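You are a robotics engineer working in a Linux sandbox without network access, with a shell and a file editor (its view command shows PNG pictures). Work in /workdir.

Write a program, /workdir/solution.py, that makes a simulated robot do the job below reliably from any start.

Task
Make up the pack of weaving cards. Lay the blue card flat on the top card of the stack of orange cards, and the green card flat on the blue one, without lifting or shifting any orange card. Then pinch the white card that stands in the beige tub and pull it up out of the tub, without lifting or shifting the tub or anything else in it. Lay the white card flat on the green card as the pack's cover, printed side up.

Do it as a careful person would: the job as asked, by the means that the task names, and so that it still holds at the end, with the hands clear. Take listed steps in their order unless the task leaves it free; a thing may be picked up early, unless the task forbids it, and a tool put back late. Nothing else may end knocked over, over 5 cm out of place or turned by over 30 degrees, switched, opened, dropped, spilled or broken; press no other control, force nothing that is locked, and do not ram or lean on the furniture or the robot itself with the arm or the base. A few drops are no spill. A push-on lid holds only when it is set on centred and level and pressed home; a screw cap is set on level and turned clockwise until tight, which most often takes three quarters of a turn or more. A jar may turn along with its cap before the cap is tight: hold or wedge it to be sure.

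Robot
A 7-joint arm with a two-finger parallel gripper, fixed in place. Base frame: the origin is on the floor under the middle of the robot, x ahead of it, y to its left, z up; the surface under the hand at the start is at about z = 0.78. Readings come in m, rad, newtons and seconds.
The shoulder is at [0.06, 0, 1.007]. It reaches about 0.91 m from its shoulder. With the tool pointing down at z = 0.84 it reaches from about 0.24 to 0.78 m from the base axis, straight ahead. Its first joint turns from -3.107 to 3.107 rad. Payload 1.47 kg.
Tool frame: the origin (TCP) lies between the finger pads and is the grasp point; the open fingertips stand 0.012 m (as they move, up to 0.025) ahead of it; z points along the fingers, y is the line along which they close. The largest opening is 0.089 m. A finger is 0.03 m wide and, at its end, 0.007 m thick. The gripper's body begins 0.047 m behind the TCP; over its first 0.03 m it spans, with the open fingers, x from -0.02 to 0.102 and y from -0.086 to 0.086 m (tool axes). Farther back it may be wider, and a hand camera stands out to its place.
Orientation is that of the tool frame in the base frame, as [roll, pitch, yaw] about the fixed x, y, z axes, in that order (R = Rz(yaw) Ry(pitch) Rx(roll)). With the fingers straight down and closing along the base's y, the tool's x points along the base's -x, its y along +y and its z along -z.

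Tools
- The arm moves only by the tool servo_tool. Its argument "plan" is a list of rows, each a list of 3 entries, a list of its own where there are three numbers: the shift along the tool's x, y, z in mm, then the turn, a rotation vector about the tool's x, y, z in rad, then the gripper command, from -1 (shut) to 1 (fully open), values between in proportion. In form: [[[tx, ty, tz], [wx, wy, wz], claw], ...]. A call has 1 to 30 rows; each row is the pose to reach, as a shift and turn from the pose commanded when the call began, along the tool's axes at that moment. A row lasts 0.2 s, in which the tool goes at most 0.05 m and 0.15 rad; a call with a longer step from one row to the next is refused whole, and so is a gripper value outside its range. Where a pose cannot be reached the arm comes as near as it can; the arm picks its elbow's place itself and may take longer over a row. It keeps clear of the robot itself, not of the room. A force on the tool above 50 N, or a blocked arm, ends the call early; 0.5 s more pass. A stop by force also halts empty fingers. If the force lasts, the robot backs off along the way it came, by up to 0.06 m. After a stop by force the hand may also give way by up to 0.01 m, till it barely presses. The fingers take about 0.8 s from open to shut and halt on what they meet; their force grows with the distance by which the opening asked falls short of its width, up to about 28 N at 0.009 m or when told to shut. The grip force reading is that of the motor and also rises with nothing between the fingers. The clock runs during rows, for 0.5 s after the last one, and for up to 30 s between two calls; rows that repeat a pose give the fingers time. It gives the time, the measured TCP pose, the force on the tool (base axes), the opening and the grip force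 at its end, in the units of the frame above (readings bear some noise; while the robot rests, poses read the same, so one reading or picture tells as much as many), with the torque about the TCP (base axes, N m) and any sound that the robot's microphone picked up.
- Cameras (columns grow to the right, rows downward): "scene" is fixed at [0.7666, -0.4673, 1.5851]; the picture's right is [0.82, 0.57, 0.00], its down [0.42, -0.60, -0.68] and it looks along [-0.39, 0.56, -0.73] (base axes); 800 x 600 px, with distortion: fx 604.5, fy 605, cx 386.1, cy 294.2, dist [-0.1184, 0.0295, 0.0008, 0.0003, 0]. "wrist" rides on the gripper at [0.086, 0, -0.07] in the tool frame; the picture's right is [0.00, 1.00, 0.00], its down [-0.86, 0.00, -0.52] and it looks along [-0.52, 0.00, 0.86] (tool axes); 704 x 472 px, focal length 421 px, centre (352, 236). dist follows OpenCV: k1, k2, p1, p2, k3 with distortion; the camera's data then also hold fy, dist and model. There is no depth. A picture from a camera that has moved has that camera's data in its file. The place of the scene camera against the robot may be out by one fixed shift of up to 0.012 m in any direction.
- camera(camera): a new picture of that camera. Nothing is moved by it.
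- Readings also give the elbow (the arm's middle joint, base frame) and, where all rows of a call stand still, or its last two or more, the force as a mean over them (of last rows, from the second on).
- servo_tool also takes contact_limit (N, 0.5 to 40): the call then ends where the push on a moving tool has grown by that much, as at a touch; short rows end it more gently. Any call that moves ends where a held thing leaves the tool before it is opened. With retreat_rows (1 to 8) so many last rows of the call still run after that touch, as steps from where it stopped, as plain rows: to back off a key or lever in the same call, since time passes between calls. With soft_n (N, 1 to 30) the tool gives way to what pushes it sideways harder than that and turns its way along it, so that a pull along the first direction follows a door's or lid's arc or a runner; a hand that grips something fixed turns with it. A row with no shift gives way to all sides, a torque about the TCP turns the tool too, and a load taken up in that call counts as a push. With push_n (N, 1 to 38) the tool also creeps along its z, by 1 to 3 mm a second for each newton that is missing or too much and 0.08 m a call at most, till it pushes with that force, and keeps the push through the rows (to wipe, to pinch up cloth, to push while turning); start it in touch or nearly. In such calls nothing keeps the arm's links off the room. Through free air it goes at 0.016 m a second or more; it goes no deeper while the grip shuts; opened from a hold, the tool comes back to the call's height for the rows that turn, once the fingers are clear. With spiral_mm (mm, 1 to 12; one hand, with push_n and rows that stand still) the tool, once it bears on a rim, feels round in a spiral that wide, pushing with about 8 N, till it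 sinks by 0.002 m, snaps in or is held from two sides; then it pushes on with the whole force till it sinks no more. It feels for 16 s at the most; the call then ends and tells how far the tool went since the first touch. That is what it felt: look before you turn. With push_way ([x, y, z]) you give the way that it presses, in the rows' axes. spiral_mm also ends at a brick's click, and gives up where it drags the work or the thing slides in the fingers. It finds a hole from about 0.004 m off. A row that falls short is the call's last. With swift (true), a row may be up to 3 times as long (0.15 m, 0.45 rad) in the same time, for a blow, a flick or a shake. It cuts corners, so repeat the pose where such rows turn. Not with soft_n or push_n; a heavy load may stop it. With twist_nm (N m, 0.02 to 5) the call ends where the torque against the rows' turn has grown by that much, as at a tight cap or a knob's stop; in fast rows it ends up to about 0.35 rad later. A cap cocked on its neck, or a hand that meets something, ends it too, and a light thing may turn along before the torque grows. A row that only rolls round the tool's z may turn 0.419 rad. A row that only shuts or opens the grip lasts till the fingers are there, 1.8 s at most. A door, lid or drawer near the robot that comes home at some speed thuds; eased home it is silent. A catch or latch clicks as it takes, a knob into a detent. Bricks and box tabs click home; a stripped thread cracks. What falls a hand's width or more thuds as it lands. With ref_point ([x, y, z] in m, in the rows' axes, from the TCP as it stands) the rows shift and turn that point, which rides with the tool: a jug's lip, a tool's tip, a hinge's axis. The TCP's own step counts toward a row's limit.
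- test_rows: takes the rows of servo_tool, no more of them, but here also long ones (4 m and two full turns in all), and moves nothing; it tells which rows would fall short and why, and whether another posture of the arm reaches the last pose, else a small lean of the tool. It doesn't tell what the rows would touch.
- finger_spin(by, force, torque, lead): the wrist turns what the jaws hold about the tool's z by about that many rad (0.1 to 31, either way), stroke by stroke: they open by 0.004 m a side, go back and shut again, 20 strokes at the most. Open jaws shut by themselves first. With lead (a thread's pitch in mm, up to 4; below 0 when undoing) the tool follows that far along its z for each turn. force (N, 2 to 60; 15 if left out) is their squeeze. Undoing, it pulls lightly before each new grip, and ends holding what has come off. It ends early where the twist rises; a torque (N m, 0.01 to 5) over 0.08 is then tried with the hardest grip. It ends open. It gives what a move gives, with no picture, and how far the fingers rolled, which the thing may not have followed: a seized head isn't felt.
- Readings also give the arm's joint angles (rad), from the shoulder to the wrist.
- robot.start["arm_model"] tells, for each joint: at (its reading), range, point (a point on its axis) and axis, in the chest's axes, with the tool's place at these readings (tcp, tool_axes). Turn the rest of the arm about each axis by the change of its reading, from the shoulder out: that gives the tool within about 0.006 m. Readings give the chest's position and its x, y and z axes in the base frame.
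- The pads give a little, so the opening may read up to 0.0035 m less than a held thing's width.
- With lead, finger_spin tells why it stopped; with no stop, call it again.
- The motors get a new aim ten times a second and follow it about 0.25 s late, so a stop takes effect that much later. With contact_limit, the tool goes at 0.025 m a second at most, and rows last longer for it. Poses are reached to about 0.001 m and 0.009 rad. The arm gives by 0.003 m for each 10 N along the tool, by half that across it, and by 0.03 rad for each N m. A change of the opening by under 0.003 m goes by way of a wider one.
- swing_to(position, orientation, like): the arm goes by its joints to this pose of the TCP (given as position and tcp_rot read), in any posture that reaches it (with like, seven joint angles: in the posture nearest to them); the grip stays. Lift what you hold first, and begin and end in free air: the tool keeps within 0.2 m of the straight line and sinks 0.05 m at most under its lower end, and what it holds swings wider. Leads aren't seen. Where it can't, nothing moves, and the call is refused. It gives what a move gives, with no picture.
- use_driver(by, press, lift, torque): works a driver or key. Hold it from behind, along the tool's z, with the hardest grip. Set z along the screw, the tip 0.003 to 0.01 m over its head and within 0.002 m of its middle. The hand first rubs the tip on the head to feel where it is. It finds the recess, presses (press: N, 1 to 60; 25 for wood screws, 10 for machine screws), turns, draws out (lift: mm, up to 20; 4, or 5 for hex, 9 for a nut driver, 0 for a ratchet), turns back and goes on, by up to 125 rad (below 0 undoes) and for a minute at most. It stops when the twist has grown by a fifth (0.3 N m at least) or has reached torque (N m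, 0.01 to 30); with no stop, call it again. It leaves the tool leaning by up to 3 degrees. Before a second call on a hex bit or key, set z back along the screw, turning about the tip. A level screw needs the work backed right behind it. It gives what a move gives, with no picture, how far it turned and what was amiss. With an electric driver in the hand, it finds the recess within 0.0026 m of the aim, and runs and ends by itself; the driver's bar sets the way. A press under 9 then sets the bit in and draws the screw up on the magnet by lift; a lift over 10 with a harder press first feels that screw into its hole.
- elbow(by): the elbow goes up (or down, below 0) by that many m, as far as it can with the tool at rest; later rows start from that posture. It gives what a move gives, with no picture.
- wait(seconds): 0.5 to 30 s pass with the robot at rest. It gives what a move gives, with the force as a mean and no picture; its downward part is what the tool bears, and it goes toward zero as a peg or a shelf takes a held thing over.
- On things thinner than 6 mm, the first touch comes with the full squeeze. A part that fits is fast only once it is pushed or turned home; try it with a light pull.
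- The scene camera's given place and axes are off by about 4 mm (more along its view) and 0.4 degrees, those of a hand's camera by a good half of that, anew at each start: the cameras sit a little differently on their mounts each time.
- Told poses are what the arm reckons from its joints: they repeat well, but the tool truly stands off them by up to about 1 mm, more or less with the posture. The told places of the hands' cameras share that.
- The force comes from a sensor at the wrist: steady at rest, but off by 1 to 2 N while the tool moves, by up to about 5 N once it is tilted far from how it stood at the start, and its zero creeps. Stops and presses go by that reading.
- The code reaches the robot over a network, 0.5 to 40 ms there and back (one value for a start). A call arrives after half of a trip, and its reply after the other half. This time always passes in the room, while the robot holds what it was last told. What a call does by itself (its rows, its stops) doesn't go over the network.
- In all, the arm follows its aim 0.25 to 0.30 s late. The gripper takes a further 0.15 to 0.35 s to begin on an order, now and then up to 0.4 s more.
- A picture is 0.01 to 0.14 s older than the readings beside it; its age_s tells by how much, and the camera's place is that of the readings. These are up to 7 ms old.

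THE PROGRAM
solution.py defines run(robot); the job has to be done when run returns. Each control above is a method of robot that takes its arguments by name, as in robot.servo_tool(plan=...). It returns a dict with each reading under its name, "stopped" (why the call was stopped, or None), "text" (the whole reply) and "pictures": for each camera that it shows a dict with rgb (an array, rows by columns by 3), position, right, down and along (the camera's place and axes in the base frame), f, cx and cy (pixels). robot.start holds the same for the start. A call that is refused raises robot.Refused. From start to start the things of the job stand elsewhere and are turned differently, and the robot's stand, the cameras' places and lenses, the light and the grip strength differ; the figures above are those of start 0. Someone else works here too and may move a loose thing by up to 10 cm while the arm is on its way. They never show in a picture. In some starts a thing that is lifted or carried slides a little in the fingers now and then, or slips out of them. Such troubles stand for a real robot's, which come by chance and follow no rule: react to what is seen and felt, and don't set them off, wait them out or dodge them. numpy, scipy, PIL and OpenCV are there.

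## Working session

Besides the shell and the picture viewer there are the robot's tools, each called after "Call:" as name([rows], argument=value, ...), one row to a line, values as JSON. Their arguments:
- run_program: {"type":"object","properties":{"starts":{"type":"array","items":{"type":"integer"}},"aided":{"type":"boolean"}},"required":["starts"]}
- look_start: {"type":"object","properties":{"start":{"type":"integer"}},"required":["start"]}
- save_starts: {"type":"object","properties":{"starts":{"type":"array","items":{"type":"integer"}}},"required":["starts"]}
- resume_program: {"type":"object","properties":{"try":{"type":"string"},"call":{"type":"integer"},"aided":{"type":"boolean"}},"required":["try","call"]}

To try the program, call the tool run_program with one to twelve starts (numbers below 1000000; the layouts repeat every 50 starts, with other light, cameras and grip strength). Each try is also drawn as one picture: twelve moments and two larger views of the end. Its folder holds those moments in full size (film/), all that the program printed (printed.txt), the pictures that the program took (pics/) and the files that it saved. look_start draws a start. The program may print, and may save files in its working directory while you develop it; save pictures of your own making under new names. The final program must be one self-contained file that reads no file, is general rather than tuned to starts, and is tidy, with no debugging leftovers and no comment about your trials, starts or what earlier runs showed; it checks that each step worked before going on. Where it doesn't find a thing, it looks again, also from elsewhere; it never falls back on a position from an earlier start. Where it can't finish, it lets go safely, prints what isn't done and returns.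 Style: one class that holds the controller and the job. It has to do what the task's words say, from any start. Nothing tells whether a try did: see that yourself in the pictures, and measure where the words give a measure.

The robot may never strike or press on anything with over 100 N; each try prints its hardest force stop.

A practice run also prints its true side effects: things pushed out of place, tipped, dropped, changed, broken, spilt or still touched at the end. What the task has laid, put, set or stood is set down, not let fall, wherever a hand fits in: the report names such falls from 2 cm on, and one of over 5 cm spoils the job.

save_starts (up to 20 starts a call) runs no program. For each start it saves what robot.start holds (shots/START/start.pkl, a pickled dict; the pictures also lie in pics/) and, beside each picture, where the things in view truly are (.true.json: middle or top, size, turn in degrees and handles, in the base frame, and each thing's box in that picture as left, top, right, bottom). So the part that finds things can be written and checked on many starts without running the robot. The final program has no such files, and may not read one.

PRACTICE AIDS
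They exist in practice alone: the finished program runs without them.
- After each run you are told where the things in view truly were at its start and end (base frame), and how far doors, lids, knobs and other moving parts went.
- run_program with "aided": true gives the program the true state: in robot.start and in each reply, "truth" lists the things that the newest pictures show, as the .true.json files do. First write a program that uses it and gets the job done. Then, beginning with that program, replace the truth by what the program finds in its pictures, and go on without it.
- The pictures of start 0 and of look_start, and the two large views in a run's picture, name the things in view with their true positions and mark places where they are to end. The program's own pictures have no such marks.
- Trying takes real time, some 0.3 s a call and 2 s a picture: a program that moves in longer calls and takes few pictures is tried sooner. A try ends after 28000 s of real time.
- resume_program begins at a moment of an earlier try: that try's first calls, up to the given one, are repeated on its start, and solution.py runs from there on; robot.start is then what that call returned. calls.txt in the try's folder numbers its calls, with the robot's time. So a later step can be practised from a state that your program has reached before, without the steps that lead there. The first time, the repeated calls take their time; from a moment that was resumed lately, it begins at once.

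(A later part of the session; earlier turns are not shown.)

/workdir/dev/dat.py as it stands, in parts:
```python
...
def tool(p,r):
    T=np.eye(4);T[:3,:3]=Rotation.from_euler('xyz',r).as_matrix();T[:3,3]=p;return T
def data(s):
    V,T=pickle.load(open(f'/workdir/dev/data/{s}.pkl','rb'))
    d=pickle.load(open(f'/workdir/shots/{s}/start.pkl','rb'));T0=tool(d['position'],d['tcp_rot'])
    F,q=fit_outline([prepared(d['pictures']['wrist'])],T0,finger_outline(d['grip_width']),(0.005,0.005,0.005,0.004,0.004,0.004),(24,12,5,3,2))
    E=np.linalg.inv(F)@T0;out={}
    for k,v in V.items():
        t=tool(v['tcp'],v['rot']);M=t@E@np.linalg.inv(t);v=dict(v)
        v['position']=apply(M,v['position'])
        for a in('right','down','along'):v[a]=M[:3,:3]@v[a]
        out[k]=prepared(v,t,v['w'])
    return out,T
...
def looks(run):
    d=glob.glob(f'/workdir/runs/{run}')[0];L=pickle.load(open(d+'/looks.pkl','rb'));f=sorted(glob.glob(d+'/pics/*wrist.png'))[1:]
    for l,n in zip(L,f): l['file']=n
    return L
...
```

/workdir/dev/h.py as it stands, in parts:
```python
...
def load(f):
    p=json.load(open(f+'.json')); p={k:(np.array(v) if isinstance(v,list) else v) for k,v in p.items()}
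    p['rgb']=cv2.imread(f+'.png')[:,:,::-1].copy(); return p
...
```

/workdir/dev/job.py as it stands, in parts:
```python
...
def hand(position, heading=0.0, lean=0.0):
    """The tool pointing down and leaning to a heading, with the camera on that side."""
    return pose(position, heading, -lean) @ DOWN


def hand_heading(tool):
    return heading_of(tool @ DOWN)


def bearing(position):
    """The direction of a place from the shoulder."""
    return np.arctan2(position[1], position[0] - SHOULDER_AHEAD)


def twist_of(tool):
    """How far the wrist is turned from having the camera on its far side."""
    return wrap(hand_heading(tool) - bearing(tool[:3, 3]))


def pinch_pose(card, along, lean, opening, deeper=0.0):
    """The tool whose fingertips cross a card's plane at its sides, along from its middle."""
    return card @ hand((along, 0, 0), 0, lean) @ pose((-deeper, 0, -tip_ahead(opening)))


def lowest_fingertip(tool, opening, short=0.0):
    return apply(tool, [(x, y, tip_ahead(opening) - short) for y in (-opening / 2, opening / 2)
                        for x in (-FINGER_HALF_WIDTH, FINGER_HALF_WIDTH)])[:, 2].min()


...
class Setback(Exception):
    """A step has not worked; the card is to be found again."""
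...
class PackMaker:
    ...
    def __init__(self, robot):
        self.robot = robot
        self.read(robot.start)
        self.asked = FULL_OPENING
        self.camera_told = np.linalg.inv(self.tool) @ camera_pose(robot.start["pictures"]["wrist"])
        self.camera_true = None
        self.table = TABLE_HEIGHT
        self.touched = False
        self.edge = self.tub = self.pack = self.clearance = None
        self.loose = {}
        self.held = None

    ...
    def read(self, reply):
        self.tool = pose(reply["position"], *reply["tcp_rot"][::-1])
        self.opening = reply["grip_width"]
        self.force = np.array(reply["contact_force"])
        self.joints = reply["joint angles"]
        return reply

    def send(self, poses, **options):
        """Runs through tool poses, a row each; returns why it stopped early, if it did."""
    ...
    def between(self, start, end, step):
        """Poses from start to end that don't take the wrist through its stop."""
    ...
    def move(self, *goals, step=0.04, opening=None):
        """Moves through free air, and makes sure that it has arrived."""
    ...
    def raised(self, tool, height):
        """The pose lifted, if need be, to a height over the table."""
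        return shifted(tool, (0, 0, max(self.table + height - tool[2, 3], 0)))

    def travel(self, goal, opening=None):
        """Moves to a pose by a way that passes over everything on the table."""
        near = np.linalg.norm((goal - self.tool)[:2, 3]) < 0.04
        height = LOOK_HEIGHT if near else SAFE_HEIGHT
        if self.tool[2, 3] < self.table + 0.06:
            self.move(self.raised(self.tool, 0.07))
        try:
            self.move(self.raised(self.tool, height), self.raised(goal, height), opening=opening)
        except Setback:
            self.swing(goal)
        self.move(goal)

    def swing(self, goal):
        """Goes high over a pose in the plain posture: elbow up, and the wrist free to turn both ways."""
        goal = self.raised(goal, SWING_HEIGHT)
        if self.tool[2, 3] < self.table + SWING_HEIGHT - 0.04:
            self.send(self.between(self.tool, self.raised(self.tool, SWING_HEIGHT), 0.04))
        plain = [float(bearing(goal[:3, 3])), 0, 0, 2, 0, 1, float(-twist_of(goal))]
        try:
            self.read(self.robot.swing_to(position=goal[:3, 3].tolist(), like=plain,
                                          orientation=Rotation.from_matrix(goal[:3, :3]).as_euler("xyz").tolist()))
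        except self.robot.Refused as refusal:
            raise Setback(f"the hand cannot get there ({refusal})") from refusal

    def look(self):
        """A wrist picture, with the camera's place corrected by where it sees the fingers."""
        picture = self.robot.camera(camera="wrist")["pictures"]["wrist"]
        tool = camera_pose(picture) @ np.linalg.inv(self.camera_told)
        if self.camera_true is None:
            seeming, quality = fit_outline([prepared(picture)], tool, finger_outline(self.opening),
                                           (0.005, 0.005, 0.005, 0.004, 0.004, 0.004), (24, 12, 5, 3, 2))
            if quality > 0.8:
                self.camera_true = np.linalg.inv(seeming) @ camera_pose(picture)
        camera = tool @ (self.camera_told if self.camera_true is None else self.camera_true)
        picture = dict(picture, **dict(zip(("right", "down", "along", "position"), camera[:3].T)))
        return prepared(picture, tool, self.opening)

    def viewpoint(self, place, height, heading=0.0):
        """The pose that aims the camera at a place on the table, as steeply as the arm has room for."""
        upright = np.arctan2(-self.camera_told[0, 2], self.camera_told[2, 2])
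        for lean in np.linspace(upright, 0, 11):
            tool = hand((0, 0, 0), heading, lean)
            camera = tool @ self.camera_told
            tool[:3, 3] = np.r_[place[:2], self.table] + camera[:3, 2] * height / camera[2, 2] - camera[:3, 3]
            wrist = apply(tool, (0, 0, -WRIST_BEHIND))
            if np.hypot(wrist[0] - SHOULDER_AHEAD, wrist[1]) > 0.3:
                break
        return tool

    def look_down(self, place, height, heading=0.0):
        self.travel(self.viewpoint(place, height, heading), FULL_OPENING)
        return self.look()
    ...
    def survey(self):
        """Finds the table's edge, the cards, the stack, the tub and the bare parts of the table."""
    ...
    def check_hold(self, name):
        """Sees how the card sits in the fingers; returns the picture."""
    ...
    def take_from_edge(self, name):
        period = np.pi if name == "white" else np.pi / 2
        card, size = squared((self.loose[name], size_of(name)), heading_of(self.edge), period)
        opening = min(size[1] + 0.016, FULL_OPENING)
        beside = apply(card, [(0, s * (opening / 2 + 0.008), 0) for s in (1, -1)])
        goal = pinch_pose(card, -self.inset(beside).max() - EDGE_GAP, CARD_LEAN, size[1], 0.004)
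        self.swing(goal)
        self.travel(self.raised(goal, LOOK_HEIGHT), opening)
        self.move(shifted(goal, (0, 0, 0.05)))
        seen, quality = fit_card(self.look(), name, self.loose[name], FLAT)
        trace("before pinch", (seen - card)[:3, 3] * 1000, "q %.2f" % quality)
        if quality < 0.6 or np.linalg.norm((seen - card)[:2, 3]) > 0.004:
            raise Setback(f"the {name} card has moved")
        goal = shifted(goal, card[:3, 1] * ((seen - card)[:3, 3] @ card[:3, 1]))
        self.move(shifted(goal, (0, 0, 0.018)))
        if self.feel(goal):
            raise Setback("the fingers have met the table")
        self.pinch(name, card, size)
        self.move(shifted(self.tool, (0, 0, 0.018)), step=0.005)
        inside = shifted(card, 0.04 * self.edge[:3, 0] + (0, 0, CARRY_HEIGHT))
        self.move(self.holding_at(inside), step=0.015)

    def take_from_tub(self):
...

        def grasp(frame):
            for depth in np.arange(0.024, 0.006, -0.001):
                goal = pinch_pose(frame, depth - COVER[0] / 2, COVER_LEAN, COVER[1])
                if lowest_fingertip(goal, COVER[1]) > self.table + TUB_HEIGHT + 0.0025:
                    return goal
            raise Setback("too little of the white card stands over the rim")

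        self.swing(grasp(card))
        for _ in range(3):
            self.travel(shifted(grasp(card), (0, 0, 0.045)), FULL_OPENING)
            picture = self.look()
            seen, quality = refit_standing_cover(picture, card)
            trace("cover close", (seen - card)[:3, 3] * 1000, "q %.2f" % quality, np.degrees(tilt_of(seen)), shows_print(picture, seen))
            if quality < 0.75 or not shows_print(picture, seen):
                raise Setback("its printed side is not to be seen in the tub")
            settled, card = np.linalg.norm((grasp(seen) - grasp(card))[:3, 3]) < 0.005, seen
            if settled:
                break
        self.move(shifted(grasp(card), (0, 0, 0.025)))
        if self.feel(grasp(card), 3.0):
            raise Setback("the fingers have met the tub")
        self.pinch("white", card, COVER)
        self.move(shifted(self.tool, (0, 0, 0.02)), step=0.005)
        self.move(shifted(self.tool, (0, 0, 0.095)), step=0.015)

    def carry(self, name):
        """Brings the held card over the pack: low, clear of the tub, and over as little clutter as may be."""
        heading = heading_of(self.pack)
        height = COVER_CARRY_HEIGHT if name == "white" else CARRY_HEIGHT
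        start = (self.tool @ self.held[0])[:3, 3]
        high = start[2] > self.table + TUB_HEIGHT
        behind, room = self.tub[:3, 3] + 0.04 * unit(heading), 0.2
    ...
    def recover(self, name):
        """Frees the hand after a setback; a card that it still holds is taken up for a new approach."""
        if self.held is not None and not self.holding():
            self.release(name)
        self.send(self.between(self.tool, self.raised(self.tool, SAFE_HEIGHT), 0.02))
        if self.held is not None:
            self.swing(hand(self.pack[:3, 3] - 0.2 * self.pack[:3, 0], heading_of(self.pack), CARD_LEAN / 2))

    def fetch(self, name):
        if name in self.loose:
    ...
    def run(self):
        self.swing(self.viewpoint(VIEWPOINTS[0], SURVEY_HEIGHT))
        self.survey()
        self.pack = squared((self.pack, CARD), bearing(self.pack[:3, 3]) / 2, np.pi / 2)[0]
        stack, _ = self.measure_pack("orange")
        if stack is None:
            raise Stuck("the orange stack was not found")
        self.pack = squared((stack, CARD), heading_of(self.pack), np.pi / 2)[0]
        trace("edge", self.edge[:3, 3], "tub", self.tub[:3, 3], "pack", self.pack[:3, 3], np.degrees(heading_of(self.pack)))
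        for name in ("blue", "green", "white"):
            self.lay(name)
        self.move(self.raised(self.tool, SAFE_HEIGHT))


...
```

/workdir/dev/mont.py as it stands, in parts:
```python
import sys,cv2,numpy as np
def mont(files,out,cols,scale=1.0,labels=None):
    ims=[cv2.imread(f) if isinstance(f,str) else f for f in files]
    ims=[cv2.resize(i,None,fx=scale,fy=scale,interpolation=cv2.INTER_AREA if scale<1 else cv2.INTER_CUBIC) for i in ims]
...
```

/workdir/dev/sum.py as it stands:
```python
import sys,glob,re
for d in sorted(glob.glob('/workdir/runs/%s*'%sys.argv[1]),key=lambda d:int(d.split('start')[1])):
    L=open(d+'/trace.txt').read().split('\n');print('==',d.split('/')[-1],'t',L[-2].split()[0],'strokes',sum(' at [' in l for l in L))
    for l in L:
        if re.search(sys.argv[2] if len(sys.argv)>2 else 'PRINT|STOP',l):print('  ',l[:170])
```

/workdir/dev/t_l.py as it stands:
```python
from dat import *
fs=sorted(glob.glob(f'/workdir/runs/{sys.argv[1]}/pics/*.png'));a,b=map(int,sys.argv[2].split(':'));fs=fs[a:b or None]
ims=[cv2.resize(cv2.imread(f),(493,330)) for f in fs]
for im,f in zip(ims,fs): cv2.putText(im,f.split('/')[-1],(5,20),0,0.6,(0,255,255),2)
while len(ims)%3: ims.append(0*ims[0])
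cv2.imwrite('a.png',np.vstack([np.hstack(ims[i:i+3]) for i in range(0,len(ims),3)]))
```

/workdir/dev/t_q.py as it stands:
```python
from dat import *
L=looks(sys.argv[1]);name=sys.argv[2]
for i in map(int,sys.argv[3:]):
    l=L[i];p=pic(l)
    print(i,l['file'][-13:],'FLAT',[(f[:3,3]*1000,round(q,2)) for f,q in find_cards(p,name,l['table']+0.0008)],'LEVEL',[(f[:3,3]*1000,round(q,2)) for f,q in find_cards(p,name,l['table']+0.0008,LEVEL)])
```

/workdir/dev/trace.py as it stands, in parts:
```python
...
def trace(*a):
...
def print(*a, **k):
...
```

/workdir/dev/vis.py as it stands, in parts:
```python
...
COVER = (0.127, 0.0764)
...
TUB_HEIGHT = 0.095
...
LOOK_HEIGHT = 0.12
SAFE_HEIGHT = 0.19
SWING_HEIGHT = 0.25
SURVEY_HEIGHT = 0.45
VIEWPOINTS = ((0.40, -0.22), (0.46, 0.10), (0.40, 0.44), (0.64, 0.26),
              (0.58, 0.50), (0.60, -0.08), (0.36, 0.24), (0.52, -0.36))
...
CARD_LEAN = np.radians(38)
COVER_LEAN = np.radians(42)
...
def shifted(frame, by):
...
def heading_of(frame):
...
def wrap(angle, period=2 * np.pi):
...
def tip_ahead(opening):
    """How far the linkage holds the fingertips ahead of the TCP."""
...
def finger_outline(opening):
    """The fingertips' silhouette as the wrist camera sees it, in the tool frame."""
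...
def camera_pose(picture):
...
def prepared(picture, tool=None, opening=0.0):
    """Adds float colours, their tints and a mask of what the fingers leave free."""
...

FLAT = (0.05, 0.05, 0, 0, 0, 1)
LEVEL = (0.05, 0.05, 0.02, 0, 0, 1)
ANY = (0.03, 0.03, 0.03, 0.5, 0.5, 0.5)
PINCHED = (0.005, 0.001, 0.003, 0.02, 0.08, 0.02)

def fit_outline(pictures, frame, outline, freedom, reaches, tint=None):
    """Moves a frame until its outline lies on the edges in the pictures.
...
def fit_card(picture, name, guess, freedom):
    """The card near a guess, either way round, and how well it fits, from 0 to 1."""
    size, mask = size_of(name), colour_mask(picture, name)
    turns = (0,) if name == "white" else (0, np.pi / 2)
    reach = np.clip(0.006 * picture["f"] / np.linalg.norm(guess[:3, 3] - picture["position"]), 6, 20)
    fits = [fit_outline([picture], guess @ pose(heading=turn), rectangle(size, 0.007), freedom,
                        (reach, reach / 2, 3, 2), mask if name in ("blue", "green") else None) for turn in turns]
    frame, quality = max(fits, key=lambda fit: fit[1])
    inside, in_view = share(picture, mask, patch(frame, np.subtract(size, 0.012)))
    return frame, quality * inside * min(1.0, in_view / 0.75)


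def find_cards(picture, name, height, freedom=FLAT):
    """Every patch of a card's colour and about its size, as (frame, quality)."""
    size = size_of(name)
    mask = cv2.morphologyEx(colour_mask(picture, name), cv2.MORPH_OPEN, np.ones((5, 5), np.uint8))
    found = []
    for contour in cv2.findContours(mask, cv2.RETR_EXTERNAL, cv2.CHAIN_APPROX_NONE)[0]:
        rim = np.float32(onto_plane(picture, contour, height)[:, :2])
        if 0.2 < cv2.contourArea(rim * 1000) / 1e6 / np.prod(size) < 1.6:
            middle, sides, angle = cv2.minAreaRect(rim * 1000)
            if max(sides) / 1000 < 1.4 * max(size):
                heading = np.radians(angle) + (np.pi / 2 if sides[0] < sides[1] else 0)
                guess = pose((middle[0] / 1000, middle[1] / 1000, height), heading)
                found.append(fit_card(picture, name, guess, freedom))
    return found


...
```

```bash
cd /workdir/dev; cat > t_mv.py <<'E'
from dat import *
import json
np.set_printoptions(precision=2)
for d in sorted(glob.glob(f'/workdir/runs/{sys.argv[1]}*')):
    run=d.split('/')[-1]
    L=looks(run);s=run.split('start')[1]
    st=pickle.load(open(f'/workdir/shots/{s}/start.pkl','rb'));T0=tool(st['position'],st['tcp_rot'])
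    f=lambda ct:np.r_[ct[:3,3]*1000,Rotation.from_matrix(ct[:3,:3]).as_euler('xyz',degrees=True)]
    A=[]
    for i,l in enumerate(L):
        j=json.load(open(l['file'].replace('.png','.json')))
        told=camera_pose({k:np.array(j[k]) for k in('right','down','along','position')})
        A.append(f(np.linalg.inv(l['tool'])@told))
    A=np.array(A)
    print(run,'start',f(np.linalg.inv(T0)@camera_pose(st['pictures']['wrist'])),'mean',A.mean(0),'sd',A.std(0))
E
python3 t_mv.py 021; python3 t_mv.py 018
```

```text
021_start14 start [ 85.7   -0.58 -70.9  -31.08  -0.03  89.93] mean [ 85.73   0.46 -70.75 -31.17   0.03  89.92] sd [0.27 0.26 0.2  0.05 0.05 0.03]
021_start20 start [ 85.4    0.58 -70.8  -31.08  -0.08  89.96] mean [ 85.97  -0.27 -70.62 -31.19   0.    89.94] sd [0.21 0.27 0.19 0.04 0.04 0.03]
021_start21 start [ 86.1    0.22 -70.8  -31.1    0.04  90.03] mean [ 85.44  -0.19 -70.97 -31.17  -0.02  90.06] sd [0.29 0.18 0.15 0.04 0.04 0.03]
021_start22 start [ 86.2    0.38 -70.9  -31.18  -0.17  90.09] mean [ 85.54  -0.35 -70.92 -31.11   0.12  90.  ] sd [0.21 0.26 0.13 0.05 0.07 0.05]
021_start23 start [ 85.86  -0.27 -70.68 -31.12  -0.01  89.96] mean [ 85.45   0.21 -70.74 -31.15  -0.    89.99] sd [0.28 0.25 0.19 0.05 0.04 0.03]
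021_start24 start [ 85.9    0.24 -70.6  -31.22   0.06  89.93] mean [ 85.6   -0.35 -70.75 -31.07  -0.02  89.93] sd [0.26 0.23 0.18 0.05 0.05 0.03]
021_start25 start [ 85.54  -0.46 -70.53 -31.16   0.1   90.12] mean [ 85.8    0.38 -70.69 -31.16  -0.02  90.16] sd [0.26 0.23 0.19 0.04 0.06 0.03]
021_start9 start [ 85.8    0.51 -71.   -31.17  -0.    90.01] mean [ 85.62  -0.49 -70.99 -31.1   -0.    89.98] sd [0.28 0.25 0.21 0.04 0.04 0.03]
018_start1 start [ 86.1   -0.38 -70.9  -31.15   0.07  90.01] mean [ 85.54   0.31 -71.04 -31.14  -0.04  89.97] sd [0.33 0.28 0.19 0.04 0.05 0.04]
018_start10 start [ 85.1   -0.29 -70.8  -31.14  -0.03  89.92] mean [ 86.18   0.34 -70.66 -31.11  -0.01  89.97] sd [0.27 0.21 0.27 0.05 0.04 0.03]
018_start11 start [ 86.3    0.18 -70.9  -31.17  -0.11  89.88] mean [ 85.36  -0.15 -70.99 -31.13   0.03  89.86] sd [0.25 0.26 0.24 0.05 0.06 0.04]
018_start12 start [ 85.1    0.14 -71.3  -31.12  -0.03  89.96] mean [ 86.27   0.07 -70.72 -31.12  -0.02  89.93] sd [0.2  0.24 0.27 0.03 0.04 0.03]
018_start14 start [ 85.7   -0.58 -70.9  -31.08  -0.03  89.93] mean [ 85.73   0.44 -70.81 -31.16   0.02  89.93] sd [0.26 0.23 0.17 0.04 0.05 0.04]
018_start15 start [ 85.3   -0.49 -70.9  -31.11  -0.07  89.94] mean [ 85.92   0.29 -70.72 -31.16  -0.01  89.94] sd [0.44 0.35 0.29 0.04 0.04 0.03]
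018_start16 start [ 86.04   0.42 -70.83 -31.25  -0.02  90.06] mean [ 85.51  -0.15 -70.77 -31.04   0.03  90.04] sd [0.19 0.2  0.17 0.04 0.06 0.03]
018_start17 start [ 85.2    0.19 -71.1  -31.16  -0.02  89.97] mean [ 86.12   0.03 -70.6  -31.14  -0.03  89.94] sd [0.34 0.18 0.24 0.03 0.04 0.03]
018_start18 start [ 85.4    0.39 -70.8  -31.11  -0.04  89.92] mean [ 86.    -0.31 -70.61 -31.17  -0.    89.98] sd [0.21 0.19 0.23 0.03 0.05 0.04]
018_start9 start [ 85.8    0.51 -71.   -31.17  -0.    90.01] mean [ 85.57  -0.49 -70.95 -31.1   -0.02  89.98] sd [0.31 0.23 0.22 0.04 0.04 0.03]
```

```bash
cd /workdir/dev; cat > t_z.py <<'E'
from dat import *
import re
for d in sorted(glob.glob(f'/workdir/runs/{sys.argv[1]}*')):
    out=[];prev=0
    for l in open(d+'/joints.txt'):
        v=[float(x) for x in re.findall(r'-?\d+\.?\d*(?:e-?\d+)?',l)]
        pos,q,f,w=v[1:4],v[4:11],v[14:17],v[17]
        on=f[2]>6 and w<0.03
        if on and not prev: out.append('%.1f(%.1f)'%((pos[2]-tip_ahead(w)-0.0008-0.78)*1000,q[2]))
        prev=on
    print(d[-11:],' '.join(out))
E
python3 t_z.py 021; python3 sum.py 021 'PRINT|STOP.*reach|before pinch|cover|laid' | cut -c1-130
```

```text
021_start14 0.1(2.2) 0.0(1.1) 0.0(1.1) -0.3(0.5) -0.3(0.5) -0.1(0.6) -0.2(0.6) -0.3(0.6) -0.2(0.6)
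021_start20 -0.4(2.2) -0.1(2.3) -0.4(0.1) 0.0(1.8) 0.0(1.9) 0.0(2.2) 0.1(2.1)
021_start21 -1.2(2.3) -0.9(2.2) -1.1(0.6) -0.4(0.6) -0.3(0.7) -0.2(0.7) -0.2(0.7) -0.5(0.8)
021_start22 0.0(2.2) -0.1(2.1) 0.1(1.1) -0.1(0.6) 0.1(0.7) 0.0(0.8) -0.1(0.8)
021_start23 -2.0(2.3) -1.8(2.1) -0.1(0.7) 0.4(0.6) 0.3(0.6) 0.3(0.7)
021_start24 0.0(1.2) 0.0(1.0) 0.0(0.5) 0.0(0.5) 0.1(0.6) 0.2(0.6)
021_start25 -0.9(2.3) -0.9(2.3) -0.7(2.2) -0.8(2.1) -0.6(0.8) -0.6(0.8) -0.5(0.9)
/021_start9 1.2(2.4) 1.0(2.2) 1.0(2.2) -0.1(-0.6) -0.3(-0.5) -0.2(-0.5) -0.3(0.3) -0.3(0.4)
== 021_start9 t 266 strokes 11
   85 before pinch [ 0.722 -0.813  0.   ] q 1.00
   96 PRINT blue card: the card has left the fingers
   153 before pinch [ 0.294 -0.93   0.   ] q 1.00
   174 laid [-0.726  0.184 -0.566] -0.14955471431526277
   206 before pinch [ 0.227 -0.657  0.   ] q 1.00
   226 laid [-0.643 -0.075 -0.665] -0.20911162552298015
   231 cover [ 0.509 -0.062  0.846] [-59.856  59.729] q 1.00 True
   236 cover close [-0.484 -1.059 -1.012] q 1.00 59.46009827482277 True
   266 laid [-0.193  0.215 -0.875] -0.13440990403626563
== 021_start14 t 270 strokes 11
   80 before pinch [-0.372 -0.599  0.   ] q 1.00
   100 laid [-0.139  0.778 -1.054] 0.15196919976472653
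   208 before pinch [-0.083  0.279  0.   ] q 1.00
   229 laid [-1.486  0.26  -1.612] 0.04026894813636661
   233 cover [ 0.631 -0.108  0.847] [-119.703   59.767] q 1.00 True
   239 cover close [-1.81   0.551 -1.036] q 0.95 59.74406352252186 True
   270 laid [-0.428 -0.388 -0.334] 0.14359626750598303
== 021_start20 t 245 strokes 10
   54 before pinch [1.05  0.135 0.   ] q 1.00
   59 PRINT blue card: the fingers have missed the blue card
   84 before pinch [0.8   0.055 0.   ] q 1.00
   104 laid [-0.24   0.221  0.928] 0.24565627449551591
   194 before pinch [ 0.383 -0.105  0.   ] q 0.98
   213 laid [-0.645  0.636  0.111] -0.18092533795396737
   217 cover [0.527 0.014 0.847] [-33.453  59.799] q 1.00 True
   221 cover close [ 0.085 -0.599 -1.264] q 1.00 59.73758704355118 True
   245 laid [0.01  0.501 1.323] 0.0122605812842974
== 021_start21 t 245 strokes 10
   58 before pinch [0.311 0.746 0.   ] q 0.91
   78 laid [-0.81  -0.095  1.496] 0.4716646218581439
   183 before pinch [1.099 0.333 0.   ] q 0.80
   203 laid [-0.387 -0.682  1.86 ] 1.1103492641075745
   208 cover [0.294 0.099 0.843] [177.197  57.203] q 0.96 False
   208 PRINT white card: too little of the white card stands over the rim
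   211 cover [0.294 0.104 0.844] [-172.969   57.42 ] q 0.96 False
   217 cover close [ 3.116 -0.132  1.923] q 1.00 59.65997792104471 True
   245 laid [-0.953  0.139  0.626] -0.07811234330508807
== 021_start22 t 232 strokes 9
   75 before pinch [0.36  0.016 0.   ] q 1.00
   95 laid [-0.183 -0.029  0.718] 0.06787161564271804
   169 before pinch [ 0.276 -0.366  0.   ] q 1.00
   188 laid [-0.29   0.296  1.272] 0.2448850581571174
   192 cover [ 0.516 -0.091  0.847] [-98.641  59.45 ] q 0.98 True
   198 cover close [-0.76   0.586 -0.76 ] q 1.00 59.63088802450988 True
   225 STOP  [0.743, 0.2641, 0.9053] [0.7, 0.4, 0.4] [0.286, 1.243, 0.97, 0.49, 1.848, -1.012, -2.436] ['out of reach, approached 
   226 STOP  [0.7418, 0.263, 0.9147] [0.4, 0.3, 0.4] [0.26, 1.25, 1.115, 0.51, 1.714, -1.058, -2.424] ['out of reach, approached a
   232 laid [ 0.76  -0.154  0.774] -0.10642045746675993
== 021_start23 t 229 strokes 8
   56 before pinch [-3.011  1.155  0.   ] q 0.62
   78 laid [-0.671  1.436  3.724] -0.04966491793046363
   169 before pinch [-3.232 -1.267  0.   ] q 0.54
   169 PRINT green card: the green card has moved
   229 PRINT stuck the green card is nowhere to be seen
== 021_start24 t 205 strokes 8
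   58 before pinch [-0.081  0.031  0.   ] q 1.00
   78 laid [-0.746 -0.497  0.35 ] 0.21735180018020103
   141 before pinch [0.553 0.079 0.   ] q 1.00
   160 laid [-0.32   0.163  0.417] -0.00428607884648575
   165 cover [ 0.349 -0.192  0.847] [-94.586  59.983] q 0.98 True
   170 cover close [-0.196 -0.889 -1.23 ] q 1.00 59.814265057082814 True
   184 STOP  [0.3245, -0.015, 0.9625] [-0.8, -0.5, -0.3] [0.618, -2.016, -0.787, 3.159, -1.138, 1.393, 0.45] ['out of reach, appro
   188 PRINT white card: the hand has not arrived (out of reach)
   205 laid [0.507 0.267 1.06 ] 0.3328069350811232
== 021_start25 t 220 strokes 9
   92 before pinch [ 0.84  -0.727  0.   ] q 0.98
   112 laid [ 0.25  -0.518  0.113] -0.0926048918740053
   162 before pinch [ 0.449 -0.706  0.   ] q 1.00
   181 laid [-0.652  0.376  0.892] 0.6162228202775046
   186 cover [ 0.461 -0.05   0.846] [-135.484   59.861] q 0.98 True
   192 cover close [-1.087 -0.823 -1.066] q 1.00 59.70160342378929 True
   220 laid [-0.058  0.844  0.445] 0.2253312947950193
```

```bash
cd /workdir/dev; sed -n 1,16p ../runs/021_start20/trace.txt | cut -c1-150; awk '$1>53 && $1<62' ../runs/021_start20/joints.txt | cut -c1-160; awk '$1>83 && $1<92' ../runs/021_start20/joints.txt | cut -c1-160;  python3 sum.py 021 '^\d+ pinch' | awk '{printf "%s ", $0} /==/{print ""}' | cut -c1-250
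```

```text
19 edge [0.321 0.1   0.78 ] tub [ 0.548 -0.001  0.875] pack [0.799 0.223 0.791] 6.506445853808272
24 blue at [0.35  0.456 0.781] inset 29.6 skew 37.4 berth [0.36 0.46] table 0.7800
35 blue at [0.336 0.457 0.78 ] inset 16.7 skew 11.8 berth [0.36 0.46] table 0.7796
45 blue at [0.328 0.458 0.78 ] inset 9.3 skew 1.3 berth [0.36 0.46] table 0.7796
54 before pinch [1.05  0.135 0.   ] q 1.00
59 pinch 0.0525 of 0.0584 [-0.4 -0.1 -0.3]
59 PRINT blue card: the fingers have missed the blue card
65 blue at [0.363 0.416 0.78 ] inset 43.4 skew 1.8 berth [0.36 0.42] table 0.7796
77 blue at [0.33  0.415 0.78 ] inset 9.5 skew -0.4 berth [0.36 0.42] table 0.7796
84 before pinch [0.8   0.055 0.   ] q 1.00
88 pinch 0.0581 of 0.0584 [ 0.  -0.2 -0.1]
91 hold [1.564 1.117 1.102] [ 0.076 -3.129 -0.145] q 1.00 w 0.0581
96 hold [ 0.069 -0.252 -0.027] [-0.096  0.125 -0.093] q 1.00 w 0.0581
96 dip 9.0 lacking -0.1
98 hold [0.253 0.375 0.333] [ 0.253 -0.017  0.091] q 1.00 w 0.0581
98 dip 9.5 lacking -0.5
53.4 [0.3003, 0.4586, 0.8995] [1.147, 0.169, 0.157, 2.149, -0.922, 0.878, 1.958] [0.094, 0.0953, 1.2871] [-0.5, -0.2, 0.3] 0.0744 0.0
54.4 [0.3009, 0.4585, 0.8441] [1.157, 0.286, 0.14, 2.157, -1.044, 0.82, 2.093] [0.1071, 0.124, 1.2729] [-0.4, 0.1, 0.1] 0.0744 0.1
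55.4 [0.2997, 0.4589, 0.8133] [1.159, 0.356, 0.129, 2.15, -1.093, 0.782, 2.168] [0.1141, 0.141, 1.263] [-0.5, -0.3, -0.1] 0.0744 0.1
57.0 [0.301, 0.4588, 0.7946] [1.164, 0.403, 0.117, 2.142, -1.133, 0.763, 2.213] [0.1189, 0.1522, 1.256] [-0.1, -0.1, -0.3] 0.0744 0.0
58.7 [0.3009, 0.4587, 0.7946] [1.168, 0.401, 0.115, 2.145, -1.145, 0.763, 2.227] [0.1181, 0.152, 1.2562] [-0.4, -0.1, -0.3] 0.0525 0.0
61.1 [0.3018, 0.4584, 0.9693] [1.122, 0.065, 0.195, 2.084, -0.808, 0.995, 1.799] [0.0808, 0.0681, 1.296] [-0.2, -0.2, -0.2] 0.0525 0.1
83.6 [0.3028, 0.415, 0.9004] [0.775, 0.047, 0.487, 2.307, -0.96, 0.827, 1.955] [0.086, 0.0591, 1.298] [-0.5, -0.3, -0.1] 0.0747 0.1
84.5 [0.3017, 0.4156, 0.8449] [0.787, 0.185, 0.469, 2.316, -1.138, 0.791, 2.129] [0.1141, 0.0871, 1.2859] [-0.3, 0.0, -0.4] 0.0747 0.0
85.4 [0.3028, 0.4152, 0.8127] [0.803, 0.276, 0.447, 2.302, -1.237, 0.787, 2.238] [0.131, 0.106, 1.276] [-0.1, -0.6, -0.1] 0.0747 0.0
87.0 [0.3024, 0.4157, 0.7947] [0.815, 0.325, 0.431, 2.295, -1.3, 0.778, 2.292] [0.139, 0.1157, 1.2689] [-0.4, -0.2, -0.1] 0.0747 0.1
88.5 [0.3024, 0.4157, 0.7947] [0.813, 0.325, 0.431, 2.295, -1.3, 0.778, 2.292] [0.139, 0.1157, 1.2689] [0.0, -0.2, -0.1] 0.0581 10.0
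89.9 [0.3023, 0.4157, 0.8128] [0.803, 0.274, 0.445, 2.306, -1.244, 0.78, 2.236] [0.1301, 0.1052, 1.2761] [-0.2, -0.3, -0.5] 0.0581 9.7
91.3 [0.3429, 0.4157, 0.8405] [0.74, 0.236, 0.421, 2.269, -1.199, 0.745, 2.096] [0.1301, 0.0931, 1.2812] [-0.5, -0.1, -0.3] 0.0581 10.3
== 021_start9 t 266 strokes 11 
   90 pinch 0.0581 of 0.0584 [-0.8 -0.8 -0.3]    158 pinch 0.0581 of 0.0584 [-0.5 -0.7 -0.3]    211 pinch 0.0581 of 0.0584 [-0.6 -0.6  0. ]    241 pinch 0.0760 of 0.0764 [0.8 0.2 0.8] == 021_start14 t 270 strokes 11 
   85 pinch 0.0607 of 0.0612 [-0.3 -0.3  0.1]    212 pinch 0.0607 of 0.0612 [-0.5  0.   0.4]    245 pinch 0.0759 of 0.0764 [-0.4  0.   0.1] == 021_start20 t 245 strokes 10 
   59 pinch 0.0525 of 0.0584 [-0.4 -0.1 -0.3]    88 pinch 0.0581 of 0.0584 [ 0.  -0.2 -0.1]    198 pinch 0.0607 of 0.0612 [-1.6  1.5  2.2]    226 pinch 0.0759 of 0.0764 [-0.1  0.4 -0.1] == 021_start21 t 245 strokes 10 
   62 pinch 0.0609 of 0.0612 [-0.1  0.1  0. ]    187 pinch 0.0581 of 0.0584 [ 0.4  0.  -0.7]    222 pinch 0.0759 of 0.0764 [ 0.4  0.1 -0.6] == 021_start22 t 232 strokes 9 
   80 pinch 0.0581 of 0.0584 [0.  0.4 0.3]    173 pinch 0.0581 of 0.0584 [0.3 0.4 0.4]    203 pinch 0.0759 of 0.0764 [ 0.5 -0.7  0.7] == 021_start23 t 229 strokes 8 
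   61 pinch 0.0608 of 0.0612 [-3.   1.9  3.4] == 021_start24 t 205 strokes 8 
   63 pinch 0.0581 of 0.0584 [-0.7 -0.4  0. ]    145 pinch 0.0608 of 0.0612 [-0.4 -0.5 -0.2]    175 pinch 0.0760 of 0.0764 [ 0.  -0.4 -0.3] == 021_start25 t 220 strokes 9 
   97 pinch 0.0580 of 0.0584 [ 1.5  0.9 -1.8]    166 pinch 0.0580 of 0.0584 [ 1.4  0.9 -1.8]    196 pinch 0.0760 of 0.0764 [ 1.3 -0.2  0.2] 
```

```bash
cd /workdir/dev; python3 t_l.py 021_start20 8:11; grep -c . ../runs/021_start20/calls.txt; ls ../runs/021_start20/pics | sed -n 8,12p
```

```text
167
008_wrist.png
011_wrist.json
011_wrist.png
015_wrist.json
015_wrist.png
```

View /workdir/dev/a.png

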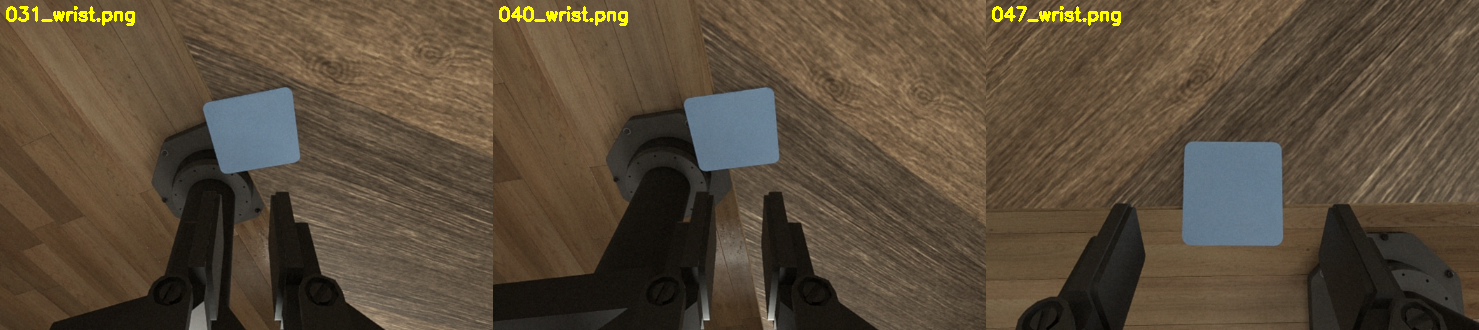

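```bash
cd /workdir/dev; cp job.py job_021.py; cp vis.py vis_021.py; python3 - <<'E'
import re
v=open('vis.py').read(); j=open('job.py').read()
def rep(s,a,b):
    assert s.count(a)==1,(s.count(a),a)
    return s.replace(a,b)

v=rep(v,'SWING_HEIGHT = 0.25','SWING_HEIGHT = 0.27')
v=rep(v,'''FLAT = (0.05, 0.05, 0, 0, 0, 1)
LEVEL = (0.05, 0.05, 0.02, 0, 0, 1)
''','''FLAT = (0.05, 0.05, 0, 0, 0, 1)
LEVEL = (0.05, 0.05, 0.02, 0, 0, 1)
LYING = (0.05, 0.05, 0.002, 0, 0, 1)
''')
v=rep(v,'''    return frame, quality * inside * min(1.0, in_view / 0.75)
''','''    if freedom == LYING:
        ray = frame[:3, 3] - picture["position"]
        frame = shifted(frame, ray * (guess - frame)[2, 3] / ray[2])
    return frame, quality * inside * min(1.0, in_view / 0.75)
''')
v=rep(v,'def find_cards(picture, name, height, freedom=FLAT):','def find_cards(picture, name, height, freedom=LYING):')

j=rep(j,'''        self.camera_told = np.linalg.inv(self.tool) @ camera_pose(robot.start["pictures"]["wrist"])
        self.camera_true = None
''','''        self.camera = np.linalg.inv(self.tool) @ camera_pose(robot.start["pictures"]["wrist"])
        self.calibrated = False
''')
a=j.index('    def travel(');b=j.index('    def viewpoint(')
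j=j[:a]+'''    def swing(self, goal):
        """Goes high over a pose in the plain posture, elbow up, in which the arm's readings are truest."""
        goal = self.raised(goal, SWING_HEIGHT)
        if self.tool[2, 3] < self.table + SWING_HEIGHT - 0.01:
            self.send(self.between(self.tool, self.raised(self.tool, SWING_HEIGHT), 0.04))
        plain = [float(bearing(goal[:3, 3])), 0, 0, 2, 0, 1, float(-twist_of(goal))]
        try:
            self.read(self.robot.swing_to(position=goal[:3, 3].tolist(), like=plain,
                                          orientation=Rotation.from_matrix(goal[:3, :3]).as_euler("xyz").tolist()))
        except self.robot.Refused as refusal:
            trace("REFUSED", refusal)
            self.move(goal)

    def travel(self, goal, opening=None):
        """Moves to a pose by a way that passes over everything on the table."""
        distance = np.linalg.norm((goal - self.tool)[:2, 3])
        turn = abs(wrap(hand_heading(goal) - hand_heading(self.tool)))
        if distance > 0.2 or turn > 1.0 or abs(self.joints[2]) > 1.2:
            self.swing(goal)
        else:
            height = LOOK_HEIGHT if distance < 0.04 else SAFE_HEIGHT
            try:
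                self.move(self.raised(self.tool, height), self.raised(goal, height))
            except Setback:
                self.swing(goal)
        self.move(goal, opening=opening)

    def look(self):
        """A wrist picture, with the camera's place corrected by where it sees the fingers."""
        picture = self.read(self.robot.camera(camera="wrist"))["pictures"]["wrist"]
        if not self.calibrated:
            seeming, quality = fit_outline([prepared(picture)], self.tool, finger_outline(self.opening),
                                           (0.005, 0.005, 0.005, 0.004, 0.004, 0.004), (24, 12, 5, 3, 2))
            if quality > 0.8:
                self.camera, self.calibrated = np.linalg.inv(seeming) @ camera_pose(picture), True
        camera = zip(("right", "down", "along", "position"), (self.tool @ self.camera)[:3].T)
        return prepared(dict(picture, **dict(camera)), self.tool, self.opening)

'''+j[b:]
j=j.replace('self.camera_told','self.camera')
j=rep(j,'''        self.swing(goal)
        self.travel(self.raised(goal, LOOK_HEIGHT), opening)
        self.move(shifted(goal, (0, 0, 0.05)))
        seen, quality = fit_card(self.look(), name, self.loose[name], FLAT)
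''','''        self.swing(goal)
        self.move(self.raised(goal, LOOK_HEIGHT), opening=opening)
        self.move(shifted(goal, (0, 0, 0.05)))
        seen, quality = fit_card(self.look(), name, self.loose[name], LYING)
''')
j=rep(j,'''np.linalg.norm((seen - card)[:2, 3]) > 0.004:''','''np.linalg.norm((seen - card)[:2, 3]) > 0.005:''')
j=rep(j,'''        goal = shifted(goal, card[:3, 1] * ((seen - card)[:3, 3] @ card[:3, 1]))
''','''        goal, card = (shifted(frame, (seen - card)[:3, 3]) for frame in (goal, card))
''')
j=rep(j,'''        def grasp(frame):
            for depth in np.arange(0.024, 0.006, -0.001):
                goal = pinch_pose(frame, depth - COVER[0] / 2, COVER_LEAN, COVER[1])
                if lowest_fingertip(goal, COVER[1]) > self.table + TUB_HEIGHT + 0.0025:
                    return goal
            raise Setback("too little of the white card stands over the rim")

''','''        def clears_rim(goal):
            return lowest_fingertip(goal, COVER[1]) > self.table + TUB_HEIGHT + 0.0025

        def grasp(frame):
            goals = [pinch_pose(frame, depth - COVER[0] / 2, COVER_LEAN, COVER[1])
                     for depth in np.arange(0.024, 0.006, -0.001)]
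            return next(filter(clears_rim, goals), goals[-1])

''')
j=rep(j,'''            if settled:
                break
''','''            if settled:
                break
        if not clears_rim(grasp(card)):
            raise Setback("too little of it stands over the rim")
''')
j=rep(j,'''        self.move(shifted(self.tool, (0, 0, 0.095)), step=0.015)
''','''        self.move(shifted(self.tool, (0, 0, 0.095)), step=0.015)
        self.check_hold("white")
        self.line_up()

    def line_up(self):
        """Takes a held card, over everything, to where it faces the pack."""
        self.swing(hand(self.pack[:3, 3] - 0.22 * self.pack[:3, 0], heading_of(self.pack), CARD_LEAN / 2))
''')
j=rep(j,'''            self.swing(hand(self.pack[:3, 3] - 0.2 * self.pack[:3, 0], heading_of(self.pack), CARD_LEAN / 2))

    def fetch''','''            self.line_up()

    def fetch''')
j=rep(j,'''        self.swing(self.viewpoint(VIEWPOINTS[0], SURVEY_HEIGHT))
        self.survey()''','''        self.survey()''')
open('vis.py','w').write(v);open('job.py','w').write(j)
E
python3 t_q.py 021_start23 green 13 14 17 26 28 29 | sed 's/LEVEL.*//'; python3 t_q.py 021_start23 blue 5 6 8| sed 's/LEVEL.*//'; cat exp2.py; cat exp3.py | head -50
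```

```text
13 073_wrist.png FLAT [(array([396.16, 172.6 , 778.81]), np.float64(0.96))] 
14 074_wrist.png FLAT [(array([396.36, 172.82, 778.81]), np.float64(0.96))] 
17 082_wrist.png FLAT [(array([396.43, 173.01, 778.81]), np.float64(0.96))] 
26 136_wrist.png FLAT [(array([278.05, 350.98, 778.81]), np.float64(1.0))] 
28 144_wrist.png FLAT [(array([276.67, 350.83, 778.81]), np.float64(1.0))] 
29 148_wrist.png FLAT [(array([277.45, 351.31, 778.81]), np.float64(1.0))] 
5 022_wrist.png FLAT [(array([357.46, 421.59, 780.8 ]), np.float64(1.0))] 
6 034_wrist.png FLAT [(array([286.67, 418.31, 778.81]), np.float64(0.74))] 
8 050_wrist.png FLAT [(array([277.73, 419.82, 778.81]), np.float64(1.0))] 

# test: put the blue card down on the chart once, then recover as usual
_carry = PackMaker.carry
_done = []
def _c(self, name):
    if name == "blue" and not _done:
        _done.append(1)
        k = int(abs(self.tub[0, 3]) * 1000) % 3
        off = [(-0.11, 0.0), (-0.16, 0.02), (-0.085, 0.03)][k]
        pack = self.pack
        self.pack = shifted(pack, (*off, 0)); _carry(self, name); self.pack = pack
        trace("TEST drop at", off)
        self.grip(FULL_OPENING); self.grip(0.05)
        raise Setback("test drop")
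    if name == "blue": raise Stuck("test over")
    _carry(self, name)
PackMaker.carry = _c

def run(robot):
    m = PackMaker(robot); m.swing(m.viewpoint(VIEWPOINTS[0], SURVEY_HEIGHT)); m.survey(); m.table = 0.7802; m.touched = True
    m.locate("blue")
    card, size = squared((m.loose["blue"], CARD), 0, np.pi / 2)
    opening = size[1] + 0.012
    goal = hand((*card[:2, 3], m.table + tip_ahead(opening) + 0.004), heading_of(card))
    m.move(m.raised(goal, 0.1), shifted(goal, (0, 0, 0.01)), opening=opening); m.feel(goal)
    for k in range(3):
        m.send([m.tool] * 6, push_n=3.0); print("press", m.tool[2, 3] - tip_ahead(m.opening) - m.table, m.force)
        if m.force[2] > 1.5: break
    m.look()
    for w in (size[1] + 0.006, size[1] + 0.001, size[1] - 0.006):
        m.asked = w; m.send([m.tool] * 6, push_n=3.0); print(w, m.opening, m.tool[2, 3] - tip_ahead(m.opening) - m.table, m.force); m.look()
    m.send(m.between(m.tool, shifted(m.tool, (0, 0, 0.03)), 0.004)); print(m.opening); m.look(); robot.camera(camera="scene")
```

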